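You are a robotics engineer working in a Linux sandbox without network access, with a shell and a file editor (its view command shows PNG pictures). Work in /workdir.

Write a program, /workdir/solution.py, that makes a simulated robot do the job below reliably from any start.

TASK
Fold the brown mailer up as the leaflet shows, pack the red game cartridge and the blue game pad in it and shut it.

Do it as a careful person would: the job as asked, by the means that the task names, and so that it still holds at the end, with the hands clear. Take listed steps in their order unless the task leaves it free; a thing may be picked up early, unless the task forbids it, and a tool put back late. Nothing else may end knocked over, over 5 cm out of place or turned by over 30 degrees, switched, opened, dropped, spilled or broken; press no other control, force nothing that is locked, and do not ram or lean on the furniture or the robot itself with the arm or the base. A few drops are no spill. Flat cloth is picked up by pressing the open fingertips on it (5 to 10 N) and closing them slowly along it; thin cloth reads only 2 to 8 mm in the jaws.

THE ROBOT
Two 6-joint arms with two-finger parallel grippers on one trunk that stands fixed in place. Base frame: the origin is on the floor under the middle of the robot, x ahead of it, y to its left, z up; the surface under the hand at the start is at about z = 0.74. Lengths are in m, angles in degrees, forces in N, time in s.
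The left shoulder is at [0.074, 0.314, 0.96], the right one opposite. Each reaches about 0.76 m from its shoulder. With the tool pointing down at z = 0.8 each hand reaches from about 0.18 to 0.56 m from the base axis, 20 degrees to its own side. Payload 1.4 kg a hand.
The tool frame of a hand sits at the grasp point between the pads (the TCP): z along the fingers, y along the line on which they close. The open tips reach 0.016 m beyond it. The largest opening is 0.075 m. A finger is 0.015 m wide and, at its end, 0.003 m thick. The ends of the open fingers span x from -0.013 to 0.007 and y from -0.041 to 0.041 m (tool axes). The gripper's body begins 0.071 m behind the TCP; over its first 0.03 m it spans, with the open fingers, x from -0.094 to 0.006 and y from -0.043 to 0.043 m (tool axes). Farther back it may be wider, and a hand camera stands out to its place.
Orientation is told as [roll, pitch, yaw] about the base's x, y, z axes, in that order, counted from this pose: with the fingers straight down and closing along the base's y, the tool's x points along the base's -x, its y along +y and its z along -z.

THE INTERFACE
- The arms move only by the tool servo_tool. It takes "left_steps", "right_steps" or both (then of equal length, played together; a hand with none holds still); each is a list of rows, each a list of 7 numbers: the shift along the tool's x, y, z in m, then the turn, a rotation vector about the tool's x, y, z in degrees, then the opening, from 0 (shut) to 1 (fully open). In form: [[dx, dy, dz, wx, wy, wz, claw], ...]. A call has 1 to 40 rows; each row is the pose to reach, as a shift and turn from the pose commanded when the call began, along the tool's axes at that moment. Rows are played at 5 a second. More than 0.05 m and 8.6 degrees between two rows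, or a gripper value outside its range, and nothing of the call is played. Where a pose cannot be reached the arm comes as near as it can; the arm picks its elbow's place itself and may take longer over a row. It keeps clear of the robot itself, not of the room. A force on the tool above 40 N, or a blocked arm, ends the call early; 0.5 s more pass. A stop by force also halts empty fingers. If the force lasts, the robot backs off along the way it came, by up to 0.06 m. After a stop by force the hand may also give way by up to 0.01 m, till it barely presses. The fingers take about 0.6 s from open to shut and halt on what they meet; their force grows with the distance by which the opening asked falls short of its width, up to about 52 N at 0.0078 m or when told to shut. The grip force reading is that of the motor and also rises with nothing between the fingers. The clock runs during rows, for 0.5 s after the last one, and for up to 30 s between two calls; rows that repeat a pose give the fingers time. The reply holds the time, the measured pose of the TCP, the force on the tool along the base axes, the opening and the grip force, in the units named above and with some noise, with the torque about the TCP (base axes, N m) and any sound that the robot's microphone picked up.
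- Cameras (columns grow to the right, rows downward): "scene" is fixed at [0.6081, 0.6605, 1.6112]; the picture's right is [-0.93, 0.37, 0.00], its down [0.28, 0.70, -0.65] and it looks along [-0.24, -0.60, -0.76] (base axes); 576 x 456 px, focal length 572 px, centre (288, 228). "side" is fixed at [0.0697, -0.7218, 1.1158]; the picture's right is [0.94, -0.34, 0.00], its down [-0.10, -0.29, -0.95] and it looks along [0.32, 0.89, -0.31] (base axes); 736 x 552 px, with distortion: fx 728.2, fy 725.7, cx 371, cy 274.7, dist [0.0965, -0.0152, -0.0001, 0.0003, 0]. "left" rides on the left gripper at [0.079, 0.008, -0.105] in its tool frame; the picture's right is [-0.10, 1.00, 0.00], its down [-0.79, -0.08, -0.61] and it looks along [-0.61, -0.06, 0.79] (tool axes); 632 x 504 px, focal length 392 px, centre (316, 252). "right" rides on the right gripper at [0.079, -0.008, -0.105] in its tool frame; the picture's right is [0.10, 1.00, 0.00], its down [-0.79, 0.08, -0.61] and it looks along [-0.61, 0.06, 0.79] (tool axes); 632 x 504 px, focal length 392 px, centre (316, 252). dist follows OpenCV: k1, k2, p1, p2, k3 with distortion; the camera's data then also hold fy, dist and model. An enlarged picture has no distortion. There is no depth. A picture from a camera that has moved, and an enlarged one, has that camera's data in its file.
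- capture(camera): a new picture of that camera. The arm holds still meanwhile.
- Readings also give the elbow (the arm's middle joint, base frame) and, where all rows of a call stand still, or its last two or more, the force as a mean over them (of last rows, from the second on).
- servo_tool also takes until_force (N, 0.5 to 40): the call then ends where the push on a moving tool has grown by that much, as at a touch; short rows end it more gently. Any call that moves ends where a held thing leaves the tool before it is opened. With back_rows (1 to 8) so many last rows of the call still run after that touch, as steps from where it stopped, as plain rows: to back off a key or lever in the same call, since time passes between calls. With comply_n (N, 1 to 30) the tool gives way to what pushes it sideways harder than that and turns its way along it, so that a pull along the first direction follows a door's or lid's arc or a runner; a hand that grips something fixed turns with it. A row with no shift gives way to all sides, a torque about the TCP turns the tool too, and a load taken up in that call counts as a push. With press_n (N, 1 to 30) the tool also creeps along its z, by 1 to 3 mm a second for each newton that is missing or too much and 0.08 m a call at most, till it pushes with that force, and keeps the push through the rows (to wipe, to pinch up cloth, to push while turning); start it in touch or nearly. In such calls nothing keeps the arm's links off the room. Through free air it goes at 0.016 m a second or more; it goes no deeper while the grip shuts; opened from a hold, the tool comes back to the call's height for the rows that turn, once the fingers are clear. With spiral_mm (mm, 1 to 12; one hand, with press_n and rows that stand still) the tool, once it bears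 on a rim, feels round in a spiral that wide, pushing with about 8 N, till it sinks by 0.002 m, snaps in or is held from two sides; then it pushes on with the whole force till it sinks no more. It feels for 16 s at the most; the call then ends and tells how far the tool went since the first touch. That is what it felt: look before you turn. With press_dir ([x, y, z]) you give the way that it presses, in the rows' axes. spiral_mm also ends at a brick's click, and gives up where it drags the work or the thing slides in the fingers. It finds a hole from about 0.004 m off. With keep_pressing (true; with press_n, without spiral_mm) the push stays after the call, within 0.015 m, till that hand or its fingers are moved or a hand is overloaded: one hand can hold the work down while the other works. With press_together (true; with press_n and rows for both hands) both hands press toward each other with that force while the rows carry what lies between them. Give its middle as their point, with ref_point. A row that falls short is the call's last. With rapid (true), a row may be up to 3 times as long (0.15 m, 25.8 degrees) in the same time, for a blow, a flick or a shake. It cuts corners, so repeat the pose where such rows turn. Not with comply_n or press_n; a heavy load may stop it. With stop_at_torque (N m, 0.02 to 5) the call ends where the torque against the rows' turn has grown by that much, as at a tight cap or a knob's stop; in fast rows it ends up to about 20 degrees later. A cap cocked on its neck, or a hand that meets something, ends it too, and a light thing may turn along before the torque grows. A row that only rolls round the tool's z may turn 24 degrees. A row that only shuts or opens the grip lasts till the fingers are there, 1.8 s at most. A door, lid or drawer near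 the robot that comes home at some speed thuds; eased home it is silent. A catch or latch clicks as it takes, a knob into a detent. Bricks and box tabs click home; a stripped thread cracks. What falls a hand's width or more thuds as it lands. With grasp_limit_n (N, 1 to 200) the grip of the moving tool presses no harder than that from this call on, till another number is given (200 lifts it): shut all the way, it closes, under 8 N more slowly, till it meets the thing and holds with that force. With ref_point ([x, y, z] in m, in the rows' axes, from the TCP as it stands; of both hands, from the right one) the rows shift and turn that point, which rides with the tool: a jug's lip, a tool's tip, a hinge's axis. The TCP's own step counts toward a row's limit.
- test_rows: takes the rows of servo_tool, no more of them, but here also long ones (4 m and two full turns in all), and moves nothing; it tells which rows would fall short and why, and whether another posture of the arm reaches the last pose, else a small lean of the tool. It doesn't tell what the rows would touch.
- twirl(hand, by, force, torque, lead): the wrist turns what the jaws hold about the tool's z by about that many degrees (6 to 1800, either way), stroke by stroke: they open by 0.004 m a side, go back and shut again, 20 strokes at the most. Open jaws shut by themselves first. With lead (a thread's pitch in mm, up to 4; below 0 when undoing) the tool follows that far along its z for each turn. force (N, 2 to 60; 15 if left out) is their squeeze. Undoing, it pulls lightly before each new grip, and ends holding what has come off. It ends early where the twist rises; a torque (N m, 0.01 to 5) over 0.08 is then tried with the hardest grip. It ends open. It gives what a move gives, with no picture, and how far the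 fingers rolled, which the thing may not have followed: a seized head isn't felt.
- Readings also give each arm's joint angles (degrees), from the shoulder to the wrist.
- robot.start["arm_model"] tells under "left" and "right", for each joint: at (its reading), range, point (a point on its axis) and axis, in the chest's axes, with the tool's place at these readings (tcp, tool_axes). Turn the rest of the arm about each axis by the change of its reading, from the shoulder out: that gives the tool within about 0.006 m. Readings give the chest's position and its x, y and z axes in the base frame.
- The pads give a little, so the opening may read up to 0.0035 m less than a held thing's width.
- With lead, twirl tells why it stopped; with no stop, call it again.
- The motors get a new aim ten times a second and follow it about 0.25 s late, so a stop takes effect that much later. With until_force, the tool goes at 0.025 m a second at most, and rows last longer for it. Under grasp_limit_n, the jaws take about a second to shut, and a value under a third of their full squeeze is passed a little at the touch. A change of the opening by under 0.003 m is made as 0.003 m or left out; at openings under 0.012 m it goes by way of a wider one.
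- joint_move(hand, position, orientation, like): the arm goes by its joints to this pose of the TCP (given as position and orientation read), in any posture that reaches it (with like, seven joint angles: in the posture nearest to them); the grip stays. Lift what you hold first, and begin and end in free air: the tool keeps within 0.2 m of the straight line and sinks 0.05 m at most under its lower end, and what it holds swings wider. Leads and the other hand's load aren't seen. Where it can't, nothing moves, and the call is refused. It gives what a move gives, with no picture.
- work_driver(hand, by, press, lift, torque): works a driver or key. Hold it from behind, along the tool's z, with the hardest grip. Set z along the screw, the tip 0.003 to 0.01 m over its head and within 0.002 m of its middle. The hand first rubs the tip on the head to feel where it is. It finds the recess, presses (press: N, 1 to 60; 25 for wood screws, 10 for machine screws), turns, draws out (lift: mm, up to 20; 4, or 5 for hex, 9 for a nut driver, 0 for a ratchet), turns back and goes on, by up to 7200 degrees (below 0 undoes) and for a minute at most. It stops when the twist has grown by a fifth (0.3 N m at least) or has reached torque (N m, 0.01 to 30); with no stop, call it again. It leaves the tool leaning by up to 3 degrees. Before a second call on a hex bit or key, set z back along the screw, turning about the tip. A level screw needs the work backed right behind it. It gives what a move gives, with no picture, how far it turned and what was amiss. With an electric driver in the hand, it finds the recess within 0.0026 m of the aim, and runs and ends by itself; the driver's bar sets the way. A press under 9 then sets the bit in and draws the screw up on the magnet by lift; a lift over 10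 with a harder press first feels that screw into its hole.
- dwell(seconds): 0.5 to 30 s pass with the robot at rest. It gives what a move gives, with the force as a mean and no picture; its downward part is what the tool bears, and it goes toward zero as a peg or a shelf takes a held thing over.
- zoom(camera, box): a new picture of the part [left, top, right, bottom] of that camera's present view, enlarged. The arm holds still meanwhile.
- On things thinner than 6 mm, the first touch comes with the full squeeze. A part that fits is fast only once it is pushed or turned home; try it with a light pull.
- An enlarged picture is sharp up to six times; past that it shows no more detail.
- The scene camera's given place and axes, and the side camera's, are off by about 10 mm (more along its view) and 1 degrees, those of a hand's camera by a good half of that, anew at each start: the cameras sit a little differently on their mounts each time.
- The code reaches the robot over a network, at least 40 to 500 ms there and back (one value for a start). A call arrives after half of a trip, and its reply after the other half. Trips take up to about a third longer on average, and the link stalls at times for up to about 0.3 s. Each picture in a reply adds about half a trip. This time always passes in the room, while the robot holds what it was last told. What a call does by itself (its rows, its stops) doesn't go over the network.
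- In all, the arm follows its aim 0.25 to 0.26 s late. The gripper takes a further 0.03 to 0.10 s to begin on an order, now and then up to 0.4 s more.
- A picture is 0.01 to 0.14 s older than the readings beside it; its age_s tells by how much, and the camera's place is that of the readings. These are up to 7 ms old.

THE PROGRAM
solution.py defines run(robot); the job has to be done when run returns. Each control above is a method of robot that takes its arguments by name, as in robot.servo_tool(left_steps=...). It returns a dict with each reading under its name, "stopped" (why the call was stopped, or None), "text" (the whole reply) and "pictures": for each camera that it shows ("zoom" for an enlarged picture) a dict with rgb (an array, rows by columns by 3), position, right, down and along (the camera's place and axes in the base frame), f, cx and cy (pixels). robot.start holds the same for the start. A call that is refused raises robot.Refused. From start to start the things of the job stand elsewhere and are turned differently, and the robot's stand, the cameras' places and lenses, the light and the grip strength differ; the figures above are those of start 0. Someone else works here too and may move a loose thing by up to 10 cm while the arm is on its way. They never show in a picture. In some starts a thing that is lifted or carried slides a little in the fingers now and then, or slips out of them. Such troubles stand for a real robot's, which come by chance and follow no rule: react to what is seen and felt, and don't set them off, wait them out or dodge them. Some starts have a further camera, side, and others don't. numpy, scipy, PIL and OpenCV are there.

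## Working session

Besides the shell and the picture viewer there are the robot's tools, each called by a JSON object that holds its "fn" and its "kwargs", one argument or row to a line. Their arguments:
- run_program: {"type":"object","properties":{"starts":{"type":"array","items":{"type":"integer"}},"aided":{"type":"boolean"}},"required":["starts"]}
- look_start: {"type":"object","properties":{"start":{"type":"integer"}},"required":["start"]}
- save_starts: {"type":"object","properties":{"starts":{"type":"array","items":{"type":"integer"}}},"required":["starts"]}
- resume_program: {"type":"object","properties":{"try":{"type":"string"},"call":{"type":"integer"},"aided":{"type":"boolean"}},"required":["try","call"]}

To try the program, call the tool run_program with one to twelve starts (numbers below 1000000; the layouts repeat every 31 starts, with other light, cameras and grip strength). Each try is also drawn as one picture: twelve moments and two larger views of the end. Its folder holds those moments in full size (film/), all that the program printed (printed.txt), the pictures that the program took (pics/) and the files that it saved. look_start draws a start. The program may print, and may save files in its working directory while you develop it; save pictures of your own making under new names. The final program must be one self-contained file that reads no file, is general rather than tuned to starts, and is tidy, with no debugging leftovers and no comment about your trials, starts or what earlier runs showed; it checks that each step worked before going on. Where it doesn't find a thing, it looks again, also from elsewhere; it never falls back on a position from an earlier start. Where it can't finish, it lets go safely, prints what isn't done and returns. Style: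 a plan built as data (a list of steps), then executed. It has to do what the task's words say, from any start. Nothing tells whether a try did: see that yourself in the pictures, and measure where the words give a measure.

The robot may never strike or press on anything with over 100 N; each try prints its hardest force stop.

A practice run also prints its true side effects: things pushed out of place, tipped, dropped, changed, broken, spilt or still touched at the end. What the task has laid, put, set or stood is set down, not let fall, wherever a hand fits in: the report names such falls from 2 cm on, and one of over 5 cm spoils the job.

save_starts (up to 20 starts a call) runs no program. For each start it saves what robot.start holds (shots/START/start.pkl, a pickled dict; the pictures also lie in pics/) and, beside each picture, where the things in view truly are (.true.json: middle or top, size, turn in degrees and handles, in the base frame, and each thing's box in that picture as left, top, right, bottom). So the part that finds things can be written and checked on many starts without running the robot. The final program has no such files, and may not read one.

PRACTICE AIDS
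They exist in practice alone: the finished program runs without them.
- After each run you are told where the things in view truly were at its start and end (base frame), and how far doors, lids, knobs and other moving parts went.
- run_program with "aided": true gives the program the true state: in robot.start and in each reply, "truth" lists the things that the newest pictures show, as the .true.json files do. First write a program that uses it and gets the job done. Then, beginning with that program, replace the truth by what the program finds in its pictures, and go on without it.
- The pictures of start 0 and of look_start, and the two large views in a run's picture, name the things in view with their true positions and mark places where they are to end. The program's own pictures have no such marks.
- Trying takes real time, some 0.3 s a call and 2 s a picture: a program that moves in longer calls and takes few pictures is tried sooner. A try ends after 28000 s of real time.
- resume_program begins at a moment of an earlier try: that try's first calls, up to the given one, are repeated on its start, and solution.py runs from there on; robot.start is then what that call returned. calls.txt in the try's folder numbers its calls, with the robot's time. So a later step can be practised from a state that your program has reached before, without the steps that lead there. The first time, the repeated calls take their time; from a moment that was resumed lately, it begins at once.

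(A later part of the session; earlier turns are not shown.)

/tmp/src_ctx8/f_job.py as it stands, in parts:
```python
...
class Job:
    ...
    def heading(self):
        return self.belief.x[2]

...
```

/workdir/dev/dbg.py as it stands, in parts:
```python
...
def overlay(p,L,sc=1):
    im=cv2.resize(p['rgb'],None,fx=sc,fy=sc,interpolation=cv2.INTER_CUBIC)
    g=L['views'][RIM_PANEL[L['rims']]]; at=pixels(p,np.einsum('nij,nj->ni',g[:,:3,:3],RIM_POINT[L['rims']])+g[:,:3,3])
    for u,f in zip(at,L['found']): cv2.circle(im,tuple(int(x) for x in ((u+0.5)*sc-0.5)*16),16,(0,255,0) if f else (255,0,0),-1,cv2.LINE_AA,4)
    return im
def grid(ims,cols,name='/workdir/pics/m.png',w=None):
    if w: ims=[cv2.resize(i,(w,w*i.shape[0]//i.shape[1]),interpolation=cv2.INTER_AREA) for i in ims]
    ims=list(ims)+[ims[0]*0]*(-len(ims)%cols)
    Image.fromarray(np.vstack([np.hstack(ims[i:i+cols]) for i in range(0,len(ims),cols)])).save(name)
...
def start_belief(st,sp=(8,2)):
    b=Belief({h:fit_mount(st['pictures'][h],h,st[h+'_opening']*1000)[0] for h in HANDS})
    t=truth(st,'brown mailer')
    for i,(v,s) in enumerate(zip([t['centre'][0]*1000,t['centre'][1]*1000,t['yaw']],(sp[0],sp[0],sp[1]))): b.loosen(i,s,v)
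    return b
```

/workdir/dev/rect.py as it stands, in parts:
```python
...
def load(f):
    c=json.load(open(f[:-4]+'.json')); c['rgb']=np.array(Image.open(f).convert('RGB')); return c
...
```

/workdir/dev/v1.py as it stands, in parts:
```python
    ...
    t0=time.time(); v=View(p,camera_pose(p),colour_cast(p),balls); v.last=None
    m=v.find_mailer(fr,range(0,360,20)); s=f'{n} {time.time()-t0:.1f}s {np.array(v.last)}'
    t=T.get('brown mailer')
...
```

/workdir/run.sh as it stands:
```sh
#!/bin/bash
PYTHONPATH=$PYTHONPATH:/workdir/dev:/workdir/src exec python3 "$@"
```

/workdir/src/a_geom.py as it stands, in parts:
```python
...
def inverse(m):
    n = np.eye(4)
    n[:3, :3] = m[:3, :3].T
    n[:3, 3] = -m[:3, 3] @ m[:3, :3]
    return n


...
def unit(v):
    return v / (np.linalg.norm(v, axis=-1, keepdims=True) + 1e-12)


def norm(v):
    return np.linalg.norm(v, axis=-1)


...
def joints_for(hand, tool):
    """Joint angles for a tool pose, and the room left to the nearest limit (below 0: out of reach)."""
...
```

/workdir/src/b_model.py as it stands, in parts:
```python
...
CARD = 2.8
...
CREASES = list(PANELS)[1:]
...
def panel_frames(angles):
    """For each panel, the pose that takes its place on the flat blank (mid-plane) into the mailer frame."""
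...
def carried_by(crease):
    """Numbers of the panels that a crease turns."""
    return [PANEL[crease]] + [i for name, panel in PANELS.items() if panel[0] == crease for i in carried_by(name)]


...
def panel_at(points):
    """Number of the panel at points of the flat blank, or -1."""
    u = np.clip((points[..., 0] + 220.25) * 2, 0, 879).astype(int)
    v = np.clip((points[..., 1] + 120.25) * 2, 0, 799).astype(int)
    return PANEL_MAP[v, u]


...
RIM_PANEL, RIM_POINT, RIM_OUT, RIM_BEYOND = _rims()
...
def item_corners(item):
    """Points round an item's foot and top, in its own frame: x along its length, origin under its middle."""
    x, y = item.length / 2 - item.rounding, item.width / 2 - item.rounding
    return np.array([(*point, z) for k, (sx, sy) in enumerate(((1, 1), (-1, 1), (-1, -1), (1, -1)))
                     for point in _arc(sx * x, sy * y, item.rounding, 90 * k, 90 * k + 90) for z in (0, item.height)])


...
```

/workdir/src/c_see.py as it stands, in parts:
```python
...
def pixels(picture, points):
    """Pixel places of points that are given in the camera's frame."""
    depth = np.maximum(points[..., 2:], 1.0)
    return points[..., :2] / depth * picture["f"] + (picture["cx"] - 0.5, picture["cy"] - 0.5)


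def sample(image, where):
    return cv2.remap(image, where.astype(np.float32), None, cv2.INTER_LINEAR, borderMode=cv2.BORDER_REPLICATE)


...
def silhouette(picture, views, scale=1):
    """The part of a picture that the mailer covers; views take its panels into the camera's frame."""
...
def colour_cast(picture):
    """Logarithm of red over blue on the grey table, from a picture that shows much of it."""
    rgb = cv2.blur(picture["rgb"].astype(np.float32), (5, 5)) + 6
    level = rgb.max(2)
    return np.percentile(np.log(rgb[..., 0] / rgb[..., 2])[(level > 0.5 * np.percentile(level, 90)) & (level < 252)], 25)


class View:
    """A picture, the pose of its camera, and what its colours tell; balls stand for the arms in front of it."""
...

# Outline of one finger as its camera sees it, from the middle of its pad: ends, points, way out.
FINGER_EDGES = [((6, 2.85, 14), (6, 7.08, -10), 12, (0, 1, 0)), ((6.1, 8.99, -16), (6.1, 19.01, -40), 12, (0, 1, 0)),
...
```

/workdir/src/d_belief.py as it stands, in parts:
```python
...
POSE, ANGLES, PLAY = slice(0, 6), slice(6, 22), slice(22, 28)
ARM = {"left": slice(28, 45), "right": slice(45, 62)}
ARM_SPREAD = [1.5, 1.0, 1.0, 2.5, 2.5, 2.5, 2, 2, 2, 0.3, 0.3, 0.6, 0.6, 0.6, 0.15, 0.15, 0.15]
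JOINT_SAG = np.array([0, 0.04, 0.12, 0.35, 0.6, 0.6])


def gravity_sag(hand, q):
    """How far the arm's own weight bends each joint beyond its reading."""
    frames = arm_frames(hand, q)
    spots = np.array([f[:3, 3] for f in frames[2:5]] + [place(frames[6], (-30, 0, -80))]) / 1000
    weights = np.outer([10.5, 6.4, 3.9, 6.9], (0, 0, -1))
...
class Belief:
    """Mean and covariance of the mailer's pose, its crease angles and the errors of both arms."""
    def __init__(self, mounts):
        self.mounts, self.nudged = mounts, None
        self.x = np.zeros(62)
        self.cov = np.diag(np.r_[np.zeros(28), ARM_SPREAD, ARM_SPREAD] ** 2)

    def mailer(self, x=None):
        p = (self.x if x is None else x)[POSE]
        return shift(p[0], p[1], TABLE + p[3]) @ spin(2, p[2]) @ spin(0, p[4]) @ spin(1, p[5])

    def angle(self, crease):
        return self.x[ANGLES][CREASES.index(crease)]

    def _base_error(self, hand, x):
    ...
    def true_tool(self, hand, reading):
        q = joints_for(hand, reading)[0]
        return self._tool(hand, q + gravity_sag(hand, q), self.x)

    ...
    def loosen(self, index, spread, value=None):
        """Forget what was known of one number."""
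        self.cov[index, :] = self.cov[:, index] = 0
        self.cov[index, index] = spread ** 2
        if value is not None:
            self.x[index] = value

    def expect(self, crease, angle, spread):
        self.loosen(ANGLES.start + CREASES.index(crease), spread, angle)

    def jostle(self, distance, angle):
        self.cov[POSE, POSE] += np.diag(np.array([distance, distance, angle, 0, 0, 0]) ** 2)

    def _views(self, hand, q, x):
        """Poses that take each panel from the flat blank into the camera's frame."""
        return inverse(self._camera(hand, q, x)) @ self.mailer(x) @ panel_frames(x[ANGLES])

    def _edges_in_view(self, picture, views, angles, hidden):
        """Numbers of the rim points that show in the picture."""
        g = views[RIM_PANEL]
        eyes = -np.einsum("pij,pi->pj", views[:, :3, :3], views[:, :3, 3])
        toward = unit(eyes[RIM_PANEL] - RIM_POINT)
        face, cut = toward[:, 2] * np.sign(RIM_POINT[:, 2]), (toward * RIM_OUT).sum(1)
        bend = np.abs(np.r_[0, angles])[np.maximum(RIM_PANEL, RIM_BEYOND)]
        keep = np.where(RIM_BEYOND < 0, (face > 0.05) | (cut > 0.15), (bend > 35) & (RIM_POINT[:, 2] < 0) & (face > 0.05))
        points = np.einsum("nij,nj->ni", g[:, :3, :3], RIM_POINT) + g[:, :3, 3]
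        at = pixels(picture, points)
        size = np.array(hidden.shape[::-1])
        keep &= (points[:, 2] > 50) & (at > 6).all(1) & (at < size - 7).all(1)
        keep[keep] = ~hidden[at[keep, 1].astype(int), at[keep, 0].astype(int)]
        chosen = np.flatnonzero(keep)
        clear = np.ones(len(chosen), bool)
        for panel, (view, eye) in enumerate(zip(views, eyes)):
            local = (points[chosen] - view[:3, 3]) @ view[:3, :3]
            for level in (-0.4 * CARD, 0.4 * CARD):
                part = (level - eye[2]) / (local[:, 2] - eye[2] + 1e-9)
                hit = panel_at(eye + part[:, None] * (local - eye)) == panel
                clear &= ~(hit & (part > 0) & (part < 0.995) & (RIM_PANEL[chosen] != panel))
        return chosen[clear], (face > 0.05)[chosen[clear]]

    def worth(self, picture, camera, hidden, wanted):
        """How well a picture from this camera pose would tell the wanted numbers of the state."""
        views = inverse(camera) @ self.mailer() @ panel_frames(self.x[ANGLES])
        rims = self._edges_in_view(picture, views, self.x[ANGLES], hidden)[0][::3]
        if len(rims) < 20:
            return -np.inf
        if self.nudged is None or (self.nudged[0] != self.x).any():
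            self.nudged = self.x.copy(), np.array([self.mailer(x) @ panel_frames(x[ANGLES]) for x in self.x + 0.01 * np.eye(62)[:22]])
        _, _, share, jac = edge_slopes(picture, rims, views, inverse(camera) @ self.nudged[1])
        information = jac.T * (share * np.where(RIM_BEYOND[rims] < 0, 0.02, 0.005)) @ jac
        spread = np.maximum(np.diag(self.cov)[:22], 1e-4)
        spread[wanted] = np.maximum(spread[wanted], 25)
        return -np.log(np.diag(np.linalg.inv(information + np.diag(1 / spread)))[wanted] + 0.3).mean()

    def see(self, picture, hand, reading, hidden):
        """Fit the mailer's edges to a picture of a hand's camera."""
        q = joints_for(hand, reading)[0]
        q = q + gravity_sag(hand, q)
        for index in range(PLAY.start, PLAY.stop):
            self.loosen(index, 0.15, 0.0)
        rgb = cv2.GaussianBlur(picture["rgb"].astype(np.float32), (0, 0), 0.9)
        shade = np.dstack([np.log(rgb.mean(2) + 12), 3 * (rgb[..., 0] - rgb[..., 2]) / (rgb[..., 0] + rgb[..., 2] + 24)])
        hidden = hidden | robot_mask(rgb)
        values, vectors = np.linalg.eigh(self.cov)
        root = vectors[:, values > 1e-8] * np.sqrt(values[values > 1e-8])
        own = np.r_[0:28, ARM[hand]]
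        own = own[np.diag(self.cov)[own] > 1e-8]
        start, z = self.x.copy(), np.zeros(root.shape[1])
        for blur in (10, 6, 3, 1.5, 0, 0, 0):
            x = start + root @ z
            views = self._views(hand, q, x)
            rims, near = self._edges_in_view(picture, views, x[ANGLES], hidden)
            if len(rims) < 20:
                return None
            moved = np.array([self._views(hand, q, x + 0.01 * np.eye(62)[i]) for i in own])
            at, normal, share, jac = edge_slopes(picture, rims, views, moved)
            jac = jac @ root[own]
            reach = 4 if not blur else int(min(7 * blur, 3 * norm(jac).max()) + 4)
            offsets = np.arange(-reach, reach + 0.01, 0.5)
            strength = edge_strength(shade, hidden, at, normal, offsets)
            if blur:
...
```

View /workdir/pics/m.png

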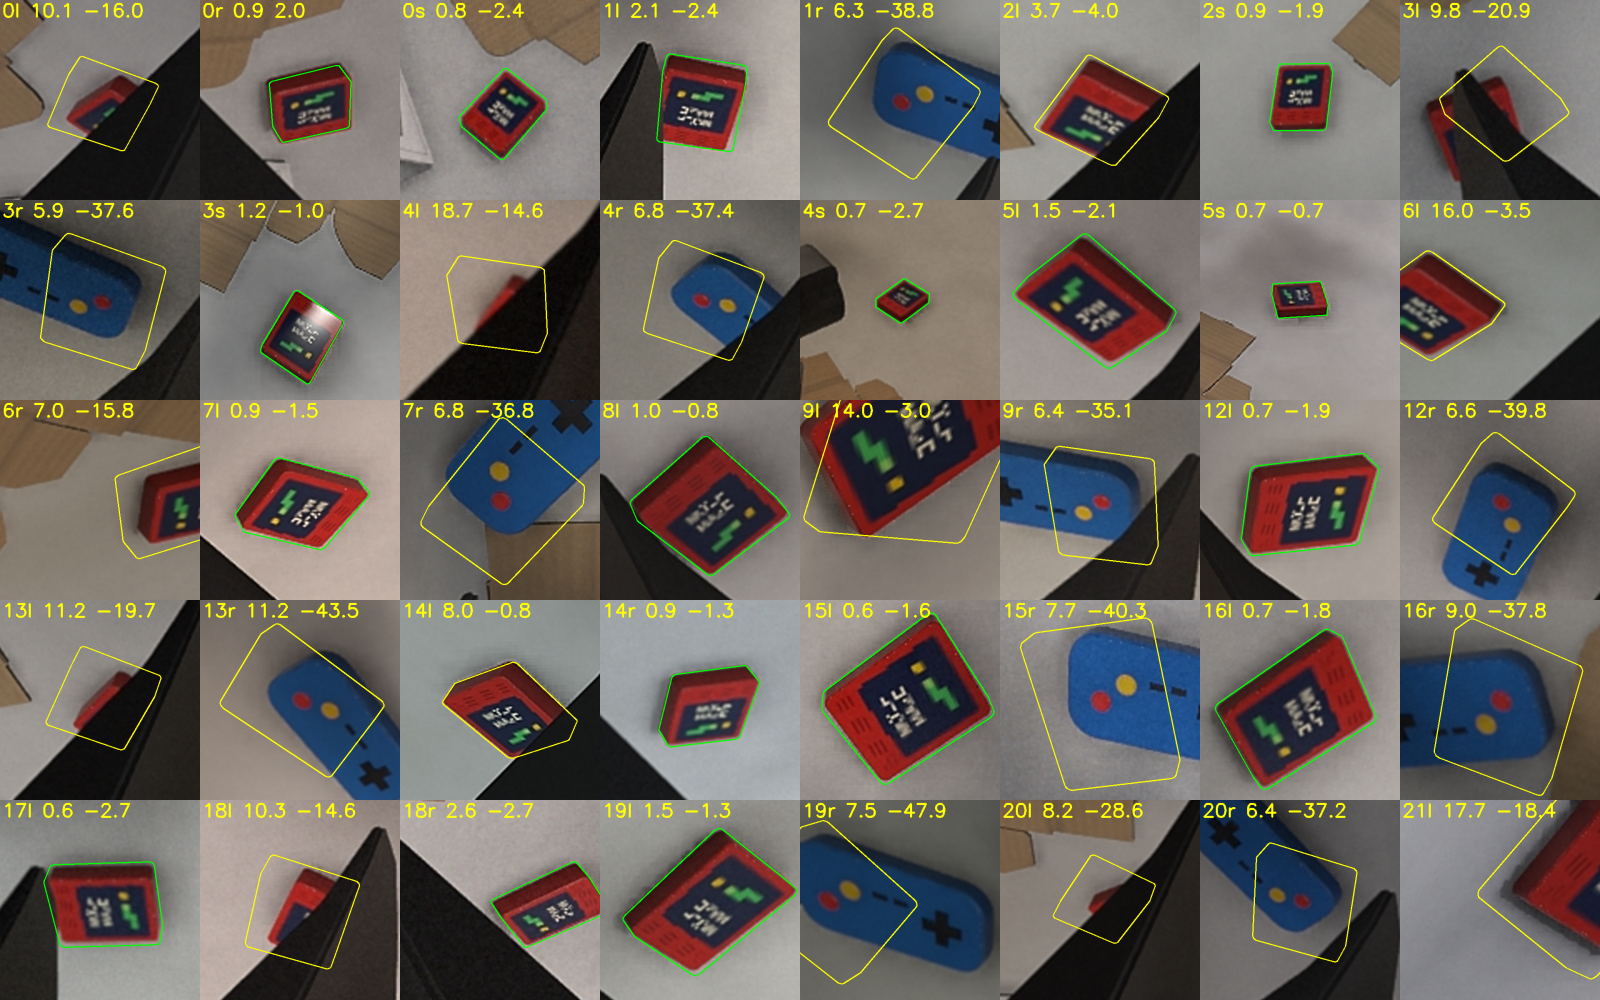

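```bash
cd /workdir && python3 - <<'EOF'
p='src/b_model.py'; s=open(p).read()
s=s.replace('''    x, y = item.length / 2 - item.rounding, item.width / 2 - item.rounding
''','''    x, y = item.length / 2 - item.rounding - 1, item.width / 2 - item.rounding - 1
''')
open(p,'w').write(s)

p='src/d_belief.py'; s=open(p).read()
i=s.index('    def _edges_in_view')
s=s[:i]+'''    def worth(self, picture, camera, hidden, wanted):
        """How well a picture from this camera pose would tell the wanted numbers of the state."""
        views = inverse(camera) @ self.mailer() @ panel_frames(self.x[ANGLES])
        rims = rims_in_view(picture, views, self.x[ANGLES], hidden, np.arange(0, len(RIM_PANEL), 3))
        if len(rims) < 20:
            return -np.inf
        if self.nudged is None or (self.nudged[0] != self.x).any():
            self.nudged = self.x.copy(), np.array([self.mailer(x) @ panel_frames(x[ANGLES]) for x in self.x + 0.01 * np.eye(62)[:22]])
        edges = edges_of(picture, rims, views, silhouette(picture, views))
        jac = edge_slopes(picture, edges, inverse(camera) @ self.nudged[1])
        information = jac.T * (edges.share * np.where(edges.outer, 0.03, np.where(RIM_BEYOND[rims] < 0, 0.006, 0.003))) @ jac
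        spread = np.maximum(np.diag(self.cov)[:22], 1e-4)
        spread[wanted] = np.maximum(spread[wanted], 25)
        return -np.log(np.diag(np.linalg.inv(information + np.diag(1 / spread)))[wanted] + 0.3).mean()

    def see(self, view, hand, reading, doubtful=()):
        """Fit the mailer to a view of a hand's camera; doubtful creases are tried at every angle.

        Gives the share of the outline that fits, or None if too little shows. A poor fit changes nothing."""
        q = joints_for(hand, reading)[0]
        q = q + gravity_sag(hand, q)
        for index in range(PLAY.start, PLAY.stop):
            self.loosen(index, 0.15, 0.0)
        before, guess = (self.x.copy(), self.cov.copy()), self.x.copy()
        if doubtful:
            sure = np.flatnonzero(~np.isin(RIM_PANEL, sum(map(carried_by, doubtful), [])))
            guess = self._fit(view, hand, q, guess, sure, (10, 5, 2.5, 0))[0]
            for crease in doubtful:
                index = crease_index(crease)
                guess[index] = self._best_angle(view, hand, q, guess, crease)
                self.expect(crease, guess[index], 3)
        x, cov, quality = self._fit(view, hand, q, guess, np.arange(len(RIM_PANEL)), (2.5, 0, 0, 0) if doubtful else (10, 5, 2.5, 0, 0, 0))
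        self.x, self.cov = (x, cov) if quality and quality > FITS else before
        self.x[PLAY] = 0
        return quality

    def _best_angle(self, view, hand, q, x, crease):
        """The angle of a crease at which its panels best explain the brown and the edges of the picture."""
        index, x, scores = crease_index(crease), x.copy(), []
        own = np.flatnonzero(np.isin(RIM_PANEL, carried_by(crease)))
        angles, card = np.arange(-40, 141, 2.5), cv2.resize(view.card, None, fx=0.5, fy=0.5, interpolation=cv2.INTER_AREA)
        for x[index] in angles:
            views = self._views(hand, q, x)
            rims = rims_in_view(view.picture, views, x[ANGLES], view.hidden, own)
            score = (silhouette(view.picture, views, 2) * card).sum() / 40
            if len(rims):
                edges = edges_of(view.picture, rims, views)
                score += edges.share @ (edge_strength(view, edges, np.arange(-2, 2.1, 0.5)).max(1) - 0.45)
            scores.append(score)
        unlikely = np.minimum((angles - self.x[index]) ** 2 / (self.cov[index, index] + 4), 10)
        self.scans[crease] = angles, np.array(scores), unlikely  # dev
        return angles[np.argmax(scores - unlikely)]

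    def _fit(self, view, hand, q, guess, rims, blurs):
        """Mean, covariance and quality after these rims are laid on the picture's edges, from coarse to fine."""
        values, vectors = np.linalg.eigh(self.cov)
        vectors, sizes = vectors[:, values > 1e-8], np.sqrt(values[values > 1e-8])
        root, z = vectors * sizes, (guess - self.x) @ vectors / sizes
        own = np.r_[0:28, ARM[hand]]
        own = own[np.diag(self.cov)[own] > 1e-8]
        for blur in blurs:
            x = self.x + root @ z
            views = self._views(hand, q, x)
            shown = rims_in_view(view.picture, views, x[ANGLES], view.hidden, rims)
            edges = len(shown) and edges_of(view.picture, shown, views, silhouette(view.picture, views))
            if not edges or edges.outer.sum() < 15:
                return guess, self.cov, None
            jac = edge_slopes(view.picture, edges, np.array([self._views(hand, q, x + 0.01 * np.eye(62)[i]) for i in own])) @ root[own]
            reach = 4 if not blur else int(min(7 * blur, 3 * norm(jac).max()) + 4)
            offsets = np.arange(-reach, reach + 0.01, 0.5)
            outline = outline_strength(view, edges, offsets, max(2 * blur, 3))
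            if blur:
                z = self._scan(z, jac[edges.outer], (outline * edges.share[:, None])[edges.outer], offsets, blur)
            else:
                strength = edge_strength(view, edges, offsets) * np.where(edges.outer[:, None], np.clip(2 * outline, 0, 1), 0.6)
                z, information, found = self._settle(z, jac, strength, edges.share, offsets)
        self.last = dict(edges=edges, found=found, rims=shown, views=self._views(hand, q, self.x + root @ z))  # dev
        return self.x + root @ z, root @ np.linalg.solve(information, root.T), found[edges.outer].mean()

    @staticmethod
    def _scan(z, jac, strength, offsets, blur):
        """Search along the ways in which the picture can differ most from what is expected."""
        ways = [way for way in np.linalg.eigh(jac.T @ jac)[1].T[::-1][:12] if np.percentile(abs(jac @ way), 98) > 0.4 * blur]
        rows, step = np.arange(len(jac)), np.zeros_like(z)
        for way in ways * 3:
            span = min(3.5, offsets[-1] / np.percentile(abs(jac @ way), 98))
            tried = step + np.linspace(-span, span, 41)[:, None] * way
            index = np.clip(np.round((tried @ jac.T - offsets[0]) * 2), 0, len(offsets) - 1).astype(int)
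            step = tried[np.argmax(strength[rows, index].sum(1) - 0.5 * ((z + tried) ** 2).sum(1))]
        return z + step

    @staticmethod
    def _settle(z, jac, strength, share, offsets):
        """Least squares on the nearest edge to each rim point."""
        inner = strength[:, 1:-1]
        peaks = (inner >= strength[:, :-2]) & (inner > strength[:, 2:])
        best = np.argmax(inner * peaks * np.exp(-(offsets[1:-1] / 2.5) ** 2), axis=1) + 1
        rows = np.arange(len(best))
        before, top, after = (strength[rows, best + k] for k in (-1, 0, 1))
        miss = offsets[best] + 0.25 * np.clip((before - after) / (before - 2 * top + after - 1e-9), -1, 1)
        step = np.zeros_like(z)
        for _ in range(4):
            weight = peaks[rows, best - 1] * (top > 0.15) * top * share / (1 + ((miss - jac @ step) / 1.5) ** 2) ** 2 / 2.5 ** 2
            information = jac.T * weight @ jac + np.eye(len(z))
            step = np.linalg.solve(information, jac.T * weight @ miss - z)
        return z + step, information, (weight > 0) & (abs(miss - jac @ step) < 2)
'''
s=s.replace('''JOINT_SAG = np.array([0, 0.04, 0.12, 0.35, 0.6, 0.6])
''','''JOINT_SAG = np.array([0, 0.04, 0.12, 0.35, 0.6, 0.6])
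FITS = 0.65


def crease_index(crease):
    return ANGLES.start + CREASES.index(crease)
''').replace('''        self.x = np.zeros(62)
''','''        self.scans = {}  # dev
        self.x = np.zeros(62)
''').replace('''        return self.x[ANGLES][CREASES.index(crease)]
''','''        return self.x[crease_index(crease)]

    def doubt(self, crease):
        return np.sqrt(np.diag(self.cov)[crease_index(crease)])
''').replace('self.loosen(ANGLES.start + CREASES.index(crease), spread, angle)','self.loosen(crease_index(crease), spread, angle)').replace('''    def jostle(self''','''    def put(self, pose, distance, angle):
        """Forget where the mailer was: it lies about at this place and heading."""
        for index, (value, spread) in enumerate(zip(pose, (distance, distance, angle))):
            self.loosen(index, spread, value)

    def jostle(self''')
open(p,'w').write(s)

p='src/c_see.py'; s=open(p).read()
s=s.replace('''# Outline of one finger''','''# Rim points in a picture: their numbers, places, normals and weights, and whether they are on the mailer's outline.
Edges = namedtuple("Edges", "rims at normal share outer")


def rim_points(views, rims, beside=0.0):
    """Rim points in the camera's frame, for one set of views or for several."""
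    frames = views[..., RIM_PANEL[rims], :3, :]
    return np.einsum("...nij,nj->...ni", frames[..., :3], RIM_POINT[rims] + beside) + frames[..., 3]


def rims_in_view(picture, views, angles, hidden, rims):
    """Those of the rim points that show in the picture."""
    eyes = -np.einsum("pij,pi->pj", views[:, :3, :3], views[:, :3, 3])
    toward = unit(eyes[RIM_PANEL[rims]] - RIM_POINT[rims])
    face, cut = toward[:, 2] * np.sign(RIM_POINT[rims, 2]), (toward * RIM_OUT[rims]).sum(1)
    bend = np.abs(np.r_[0, angles])[np.maximum(RIM_PANEL, RIM_BEYOND)[rims]]
    rims = rims[np.where(RIM_BEYOND[rims] < 0, (face > 0.05) | (cut > 0.15), (bend > 35) & (RIM_POINT[rims, 2] < 0) & (face > 0.05))]
    points = rim_points(views, rims)
    at = pixels(picture, points)
    keep = (points[:, 2] > 50) & (at > 6).all(1) & (at < np.array(hidden.shape[::-1]) - 7).all(1)
    keep[keep] = ~hidden[at[keep, 1].astype(int), at[keep, 0].astype(int)]
    rims, rays, panels = rims[keep], np.einsum("ni,pij->pnj", points[keep], views[:, :3, :3]), np.arange(len(views))[:, None]
    part = (np.array([-0.4, 0.4])[:, None, None] * CARD - eyes[:, None, 2]) / (rays[..., 2] + 1e-9)
    hit = panel_at(eyes[:, None] + part[..., None] * rays) == panels
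    return rims[~(hit & (part > 0) & (part < 0.995) & (RIM_PANEL[rims] != panels)).any((0, 1))]


def edges_of(picture, rims, views, cover=None):
    """Edges of rim points. With the part that the mailer covers, normals on its outline point outward."""
    at = pixels(picture, rim_points(views, rims))
    along = pixels(picture, rim_points(views, rims, np.cross(RIM_OUT[rims], (0, 0, 1)))) - at
    normal, side = unit(along)[:, ::-1] * (1, -1), np.zeros(len(rims))
    if cover is not None:
        side = np.round(sample(cover, at[:, None] + normal[:, None] * [[-2], [2]]) @ (1, -1))
    return Edges(rims, at, normal * np.where(side < 0, -1, 1)[:, None], np.clip(norm(along) / 2, 0.1, 1), side != 0)


def edge_slopes(picture, edges, nudged):
    """How far each of the nudged views shifts the edges across, for a nudge of one."""
    return ((pixels(picture, rim_points(nudged, edges.rims)) - edges.at) * edges.normal).sum(2).T / 0.01


def across(edges, offsets):
    return edges.at[:, None] + offsets[:, None] * edges.normal[:, None]


def edge_strength(view, edges, offsets):
    """For each point, how clearly (0 to 1) an edge runs along it at each offset across it."""
    spots = across(edges, np.arange(offsets[0] - 1, offsets[-1] + 1.01, 0.5))
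    along = (edges.normal[:, ::-1] * (1, -1))[:, None]
    profile = sum(sample(view.shade, spots + k * along) for k in (-3, -1.5, 0, 1.5, 3)) / 5
    rise = norm(profile[:, 4:] - profile[:, :-4])
    return rise ** 2 / (rise ** 2 + 0.1 ** 2) * (sample(view.hidden.astype(np.float32), spots[:, 2:-2]) < 0.5)


def outline_strength(view, edges, offsets, width):
    """For each point, how clearly (0 to 1) card gives way to table at each offset across it."""
    n = int(2 * width)
    total = np.cumsum(sample(view.card, across(edges, np.arange(offsets[0] - n / 2, offsets[-1] + n / 2 + 0.01, 0.5))), axis=1)
    inside, outside = (total[:, n:-n] - total[:, :-2 * n]) / n, (total[:, 2 * n:] - total[:, n:-n]) / n
    return np.clip((inside - outside) / 2, 0, 1)


# Outline of one finger''')
open(p,'w').write(s)

p='dev/dbg.py'; s=open(p).read()
s=s.replace('''    for u,f in zip(at,L['found']): cv2.circle(im,tuple(int(x) for x in ((u+0.5)*sc-0.5)*16),16,(0,255,0) if f else (255,0,0),-1,cv2.LINE_AA,4)''','''    for u,f,o in zip(at,L['found'],L['edges'].outer): cv2.circle(im,tuple(int(x) for x in ((u+0.5)*sc-0.5)*16),20,[(255,0,255),(255,0,0),(0,255,255),(0,255,0)][2*int(f)+int(o)],-1,cv2.LINE_AA,4)''')
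open(p,'w').write(s)
EOF
cat > dev/v3.py <<'EOF'
from dbg import *
import glob
ims=[]
for f in sorted(glob.glob('/workdir/runs/0[1-4]*/see*.pkl')):
    d=pickle.load(open(f,'rb')); b=Belief(d['mounts']); b.x,b.cov=d['x'].copy(),d['cov'].copy()
    st=pickle.load(open('/workdir/shots/3/start.pkl','rb')); h=d['hand']
    v=View(d['picture'],b.true_tool(h,d['reading'])@b.mounts[h],colour_cast(st['pictures'][h]),np.zeros((0,4))); v.hidden|=np.unpackbits(d['hidden']).reshape(504,632)>0; v.card*=~v.hidden
    db=[c for c in CREASES if b.doubt(c)>3.5]
    if len(sys.argv)>1:
        for c in db: b.x[crease_index(c)]=float(sys.argv[1])
    t0=time.time(); q=b.see(v,h,d['reading'],db)
    print(f[14:17],f[-7:-4],f'{time.time()-t0:.1f}s',q and round(q,2),'d',(b.x-d['x'])[:3].round(1),' '.join(f'{c} {d["x"][6+i]:.0f}>{b.x[6+i]:.1f}~{b.doubt(c):.1f}({d["ang"].get(c)})' for i,c in enumerate(CREASES) if c in db))
    if q: im=overlay(d['picture'],b.last); cv2.putText(im,f[14:17]+' '+f[-7:-4],(5,30),0,1,(255,255,0),2); ims.append(im)
grid(ims[-12:],4,w=400)
EOF
./run.sh dev/v3.py
```

```text
013 004 0.2s 0.99 d [-1.8  0.5 -0.1] 
013 006 0.1s 0.99 d [-0.2 -0.1  0.1] 
013 009 0.1s 0.91 d [1.6 1.9 0. ] 
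013 011 0.1s 0.98 d [0.4 0.5 0.3] 
013 021 0.1s 0.94 d [ 6.6 16.5  6.6] 
014 029 0.1s 0.85 d [-1.2 -6.2 -0.1] 
014 039 0.4s 1.0 d [ 2.2 -2.5  0.5] front 50>0.2~0.5(0.0)
016 035 0.4s 0.98 d [2.  0.9 0.2] front 40>0.6~0.4(-0.0)
019 037 0.3s 0.95 d [ 1.6  0.  -0.1] front 42>2.3~1.5(1.6)
019 039 0.1s 0.88 d [ 0.4  0.3 -0. ] 
019 049 0.3s 0.91 d [ 0.9 -0.  -0.2] front 88>-0.6~1.5(1.6)
019 051 0.1s 0.77 d [-0.8  0.1  0. ] 
022 038 0.3s 0.95 d [-0.4 -0.2 -1. ] front 42>33.1~1.0(31.7)
022 040 0.1s 0.98 d [ 0.4  0.6 -0.1] 
022 050 0.4s 0.64 d [0. 0. 0.] front 88>88.0~4.0(53.1)
022 052 0.1s 0.07 d [0. 0. 0.] 
024 038 0.2s 0.98 d [1.6 0.8 0.2] 
024 055 0.2s 0.42 d [0. 0. 0.] 
025 042 0.2s 0.35 d [0. 0. 0.] 
026 052 0.2s 0.81 d [ 1.2  1.  -0. ] 
026 072 0.2s 0.91 d [-0.5  1.   0.1] 
027 046 0.2s 0.96 d [1.4 1.3 0.2] 
027 064 0.2s 1.0 d [-0.5  0.8 -0. ] 
027 086 0.2s 0.14 d [0. 0. 0.] 
027 089 0.1s 0.77 d [ 1.2 -0.   0.1] 
029 082 0.2s 0.0 d [0. 0. 0.] 
033 096 0.2s 0.86 d [ 0.4  1.5 -0.1] 
033 099 0.2s 0.86 d [ 0.8 -0.7 -0.2] 
033 129 0.2s 0.55 d [0. 0. 0.] 
034 182 0.2s 0.94 d [-0.2  0.3 -0.1] 
039 118 0.2s 1.0 d [ 1.3 -4.7  0.5] 
042 114 0.2s 0.98 d [ 2.1  1.  -0.1] 
```

```bash
cd /workdir && cat > dev/v4.py <<'EOF'
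from dbg import *
import glob
ims=[]
for f in sorted(glob.glob('/workdir/runs/0[2-4]*/see*.pkl')):
    if f[14:17]+f[-7:-4] not in '022050 022052 024055 025042 027086 027089 029082 033096 033099 033129 034182 039118'.split(): continue
    d=pickle.load(open(f,'rb')); b=Belief(d['mounts']); b.x,b.cov=d['x'].copy(),d['cov'].copy()
    st=pickle.load(open('/workdir/shots/3/start.pkl','rb')); h=d['hand']
    v=View(d['picture'],b.true_tool(h,d['reading'])@b.mounts[h],colour_cast(st['pictures'][h]),np.zeros((0,4))); v.hidden|=np.unpackbits(d['hidden']).reshape(504,632)>0; v.card*=~v.hidden
    off={c:(round(b.angle(c)),d['ang'][c]) for c in CREASES if c in d['ang'] and abs(b.angle(c)-d['ang'][c])>3}
    for c in off: b.expect(c,b.angle(c),8)
    t0=time.time(); q=b.see(v,h,d['reading'],list(off))
    print(f[14:17],f[-7:-4],f'{time.time()-t0:.1f}s',q and round(q,2),'d',(b.x-d['x'])[:3].round(1),np.sqrt(np.diag(d['cov'])[:3]),' '.join(f'{c} {off[c]}>{b.angle(c):.1f}~{b.doubt(c):.1f}' for c in off))
    im=overlay(d['picture'],b.last); cv2.putText(im,f[14:17]+' '+f[-7:-4],(5,30),0,1,(255,255,0),2); ims.append(im)
grid(ims[-12:],4,w=480)
EOF
./run.sh dev/v4.py
```

```text
022 050 0.4s 0.64 d [0. 0. 0.] [4.58 4.54 2.04] front (88, 53.1)>88.0~8.0
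022 052 0.4s 0.07 d [0. 0. 0.] [3.57 3.07 0.48] front (82, 53.1)>82.0~8.0
024 055 0.2s 0.42 d [0. 0. 0.] [2.14 2.15 0.39] 
025 042 0.2s 0.35 d [0. 0. 0.] [2.78 2.6  0.47] 
027 086 0.1s 0.14 d [0. 0. 0.] [1.87 2.   0.35] 
027 089 0.1s 0.77 d [ 1.2 -0.   0.1] [1.82 1.99 0.34] 
029 082 0.2s 0.0 d [0. 0. 0.] [1.87 2.   0.35] 
033 096 0.2s 0.86 d [ 0.4  1.5 -0.1] [4.41 4.47 2.03] 
033 099 0.2s 0.86 d [ 0.8 -0.7 -0.2] [2.16 2.39 0.41] 
033 129 0.5s 0.64 d [0. 0. 0.] [1.82 2.11 0.35] back (50, 43.3)>49.7~8.0
034 182 0.2s 0.94 d [-0.2  0.3 -0.1] [1.73 1.98 0.32] 
039 118 0.2s 1.0 d [ 1.3 -4.7  0.5] [5.32 5.43 3.02] 
```

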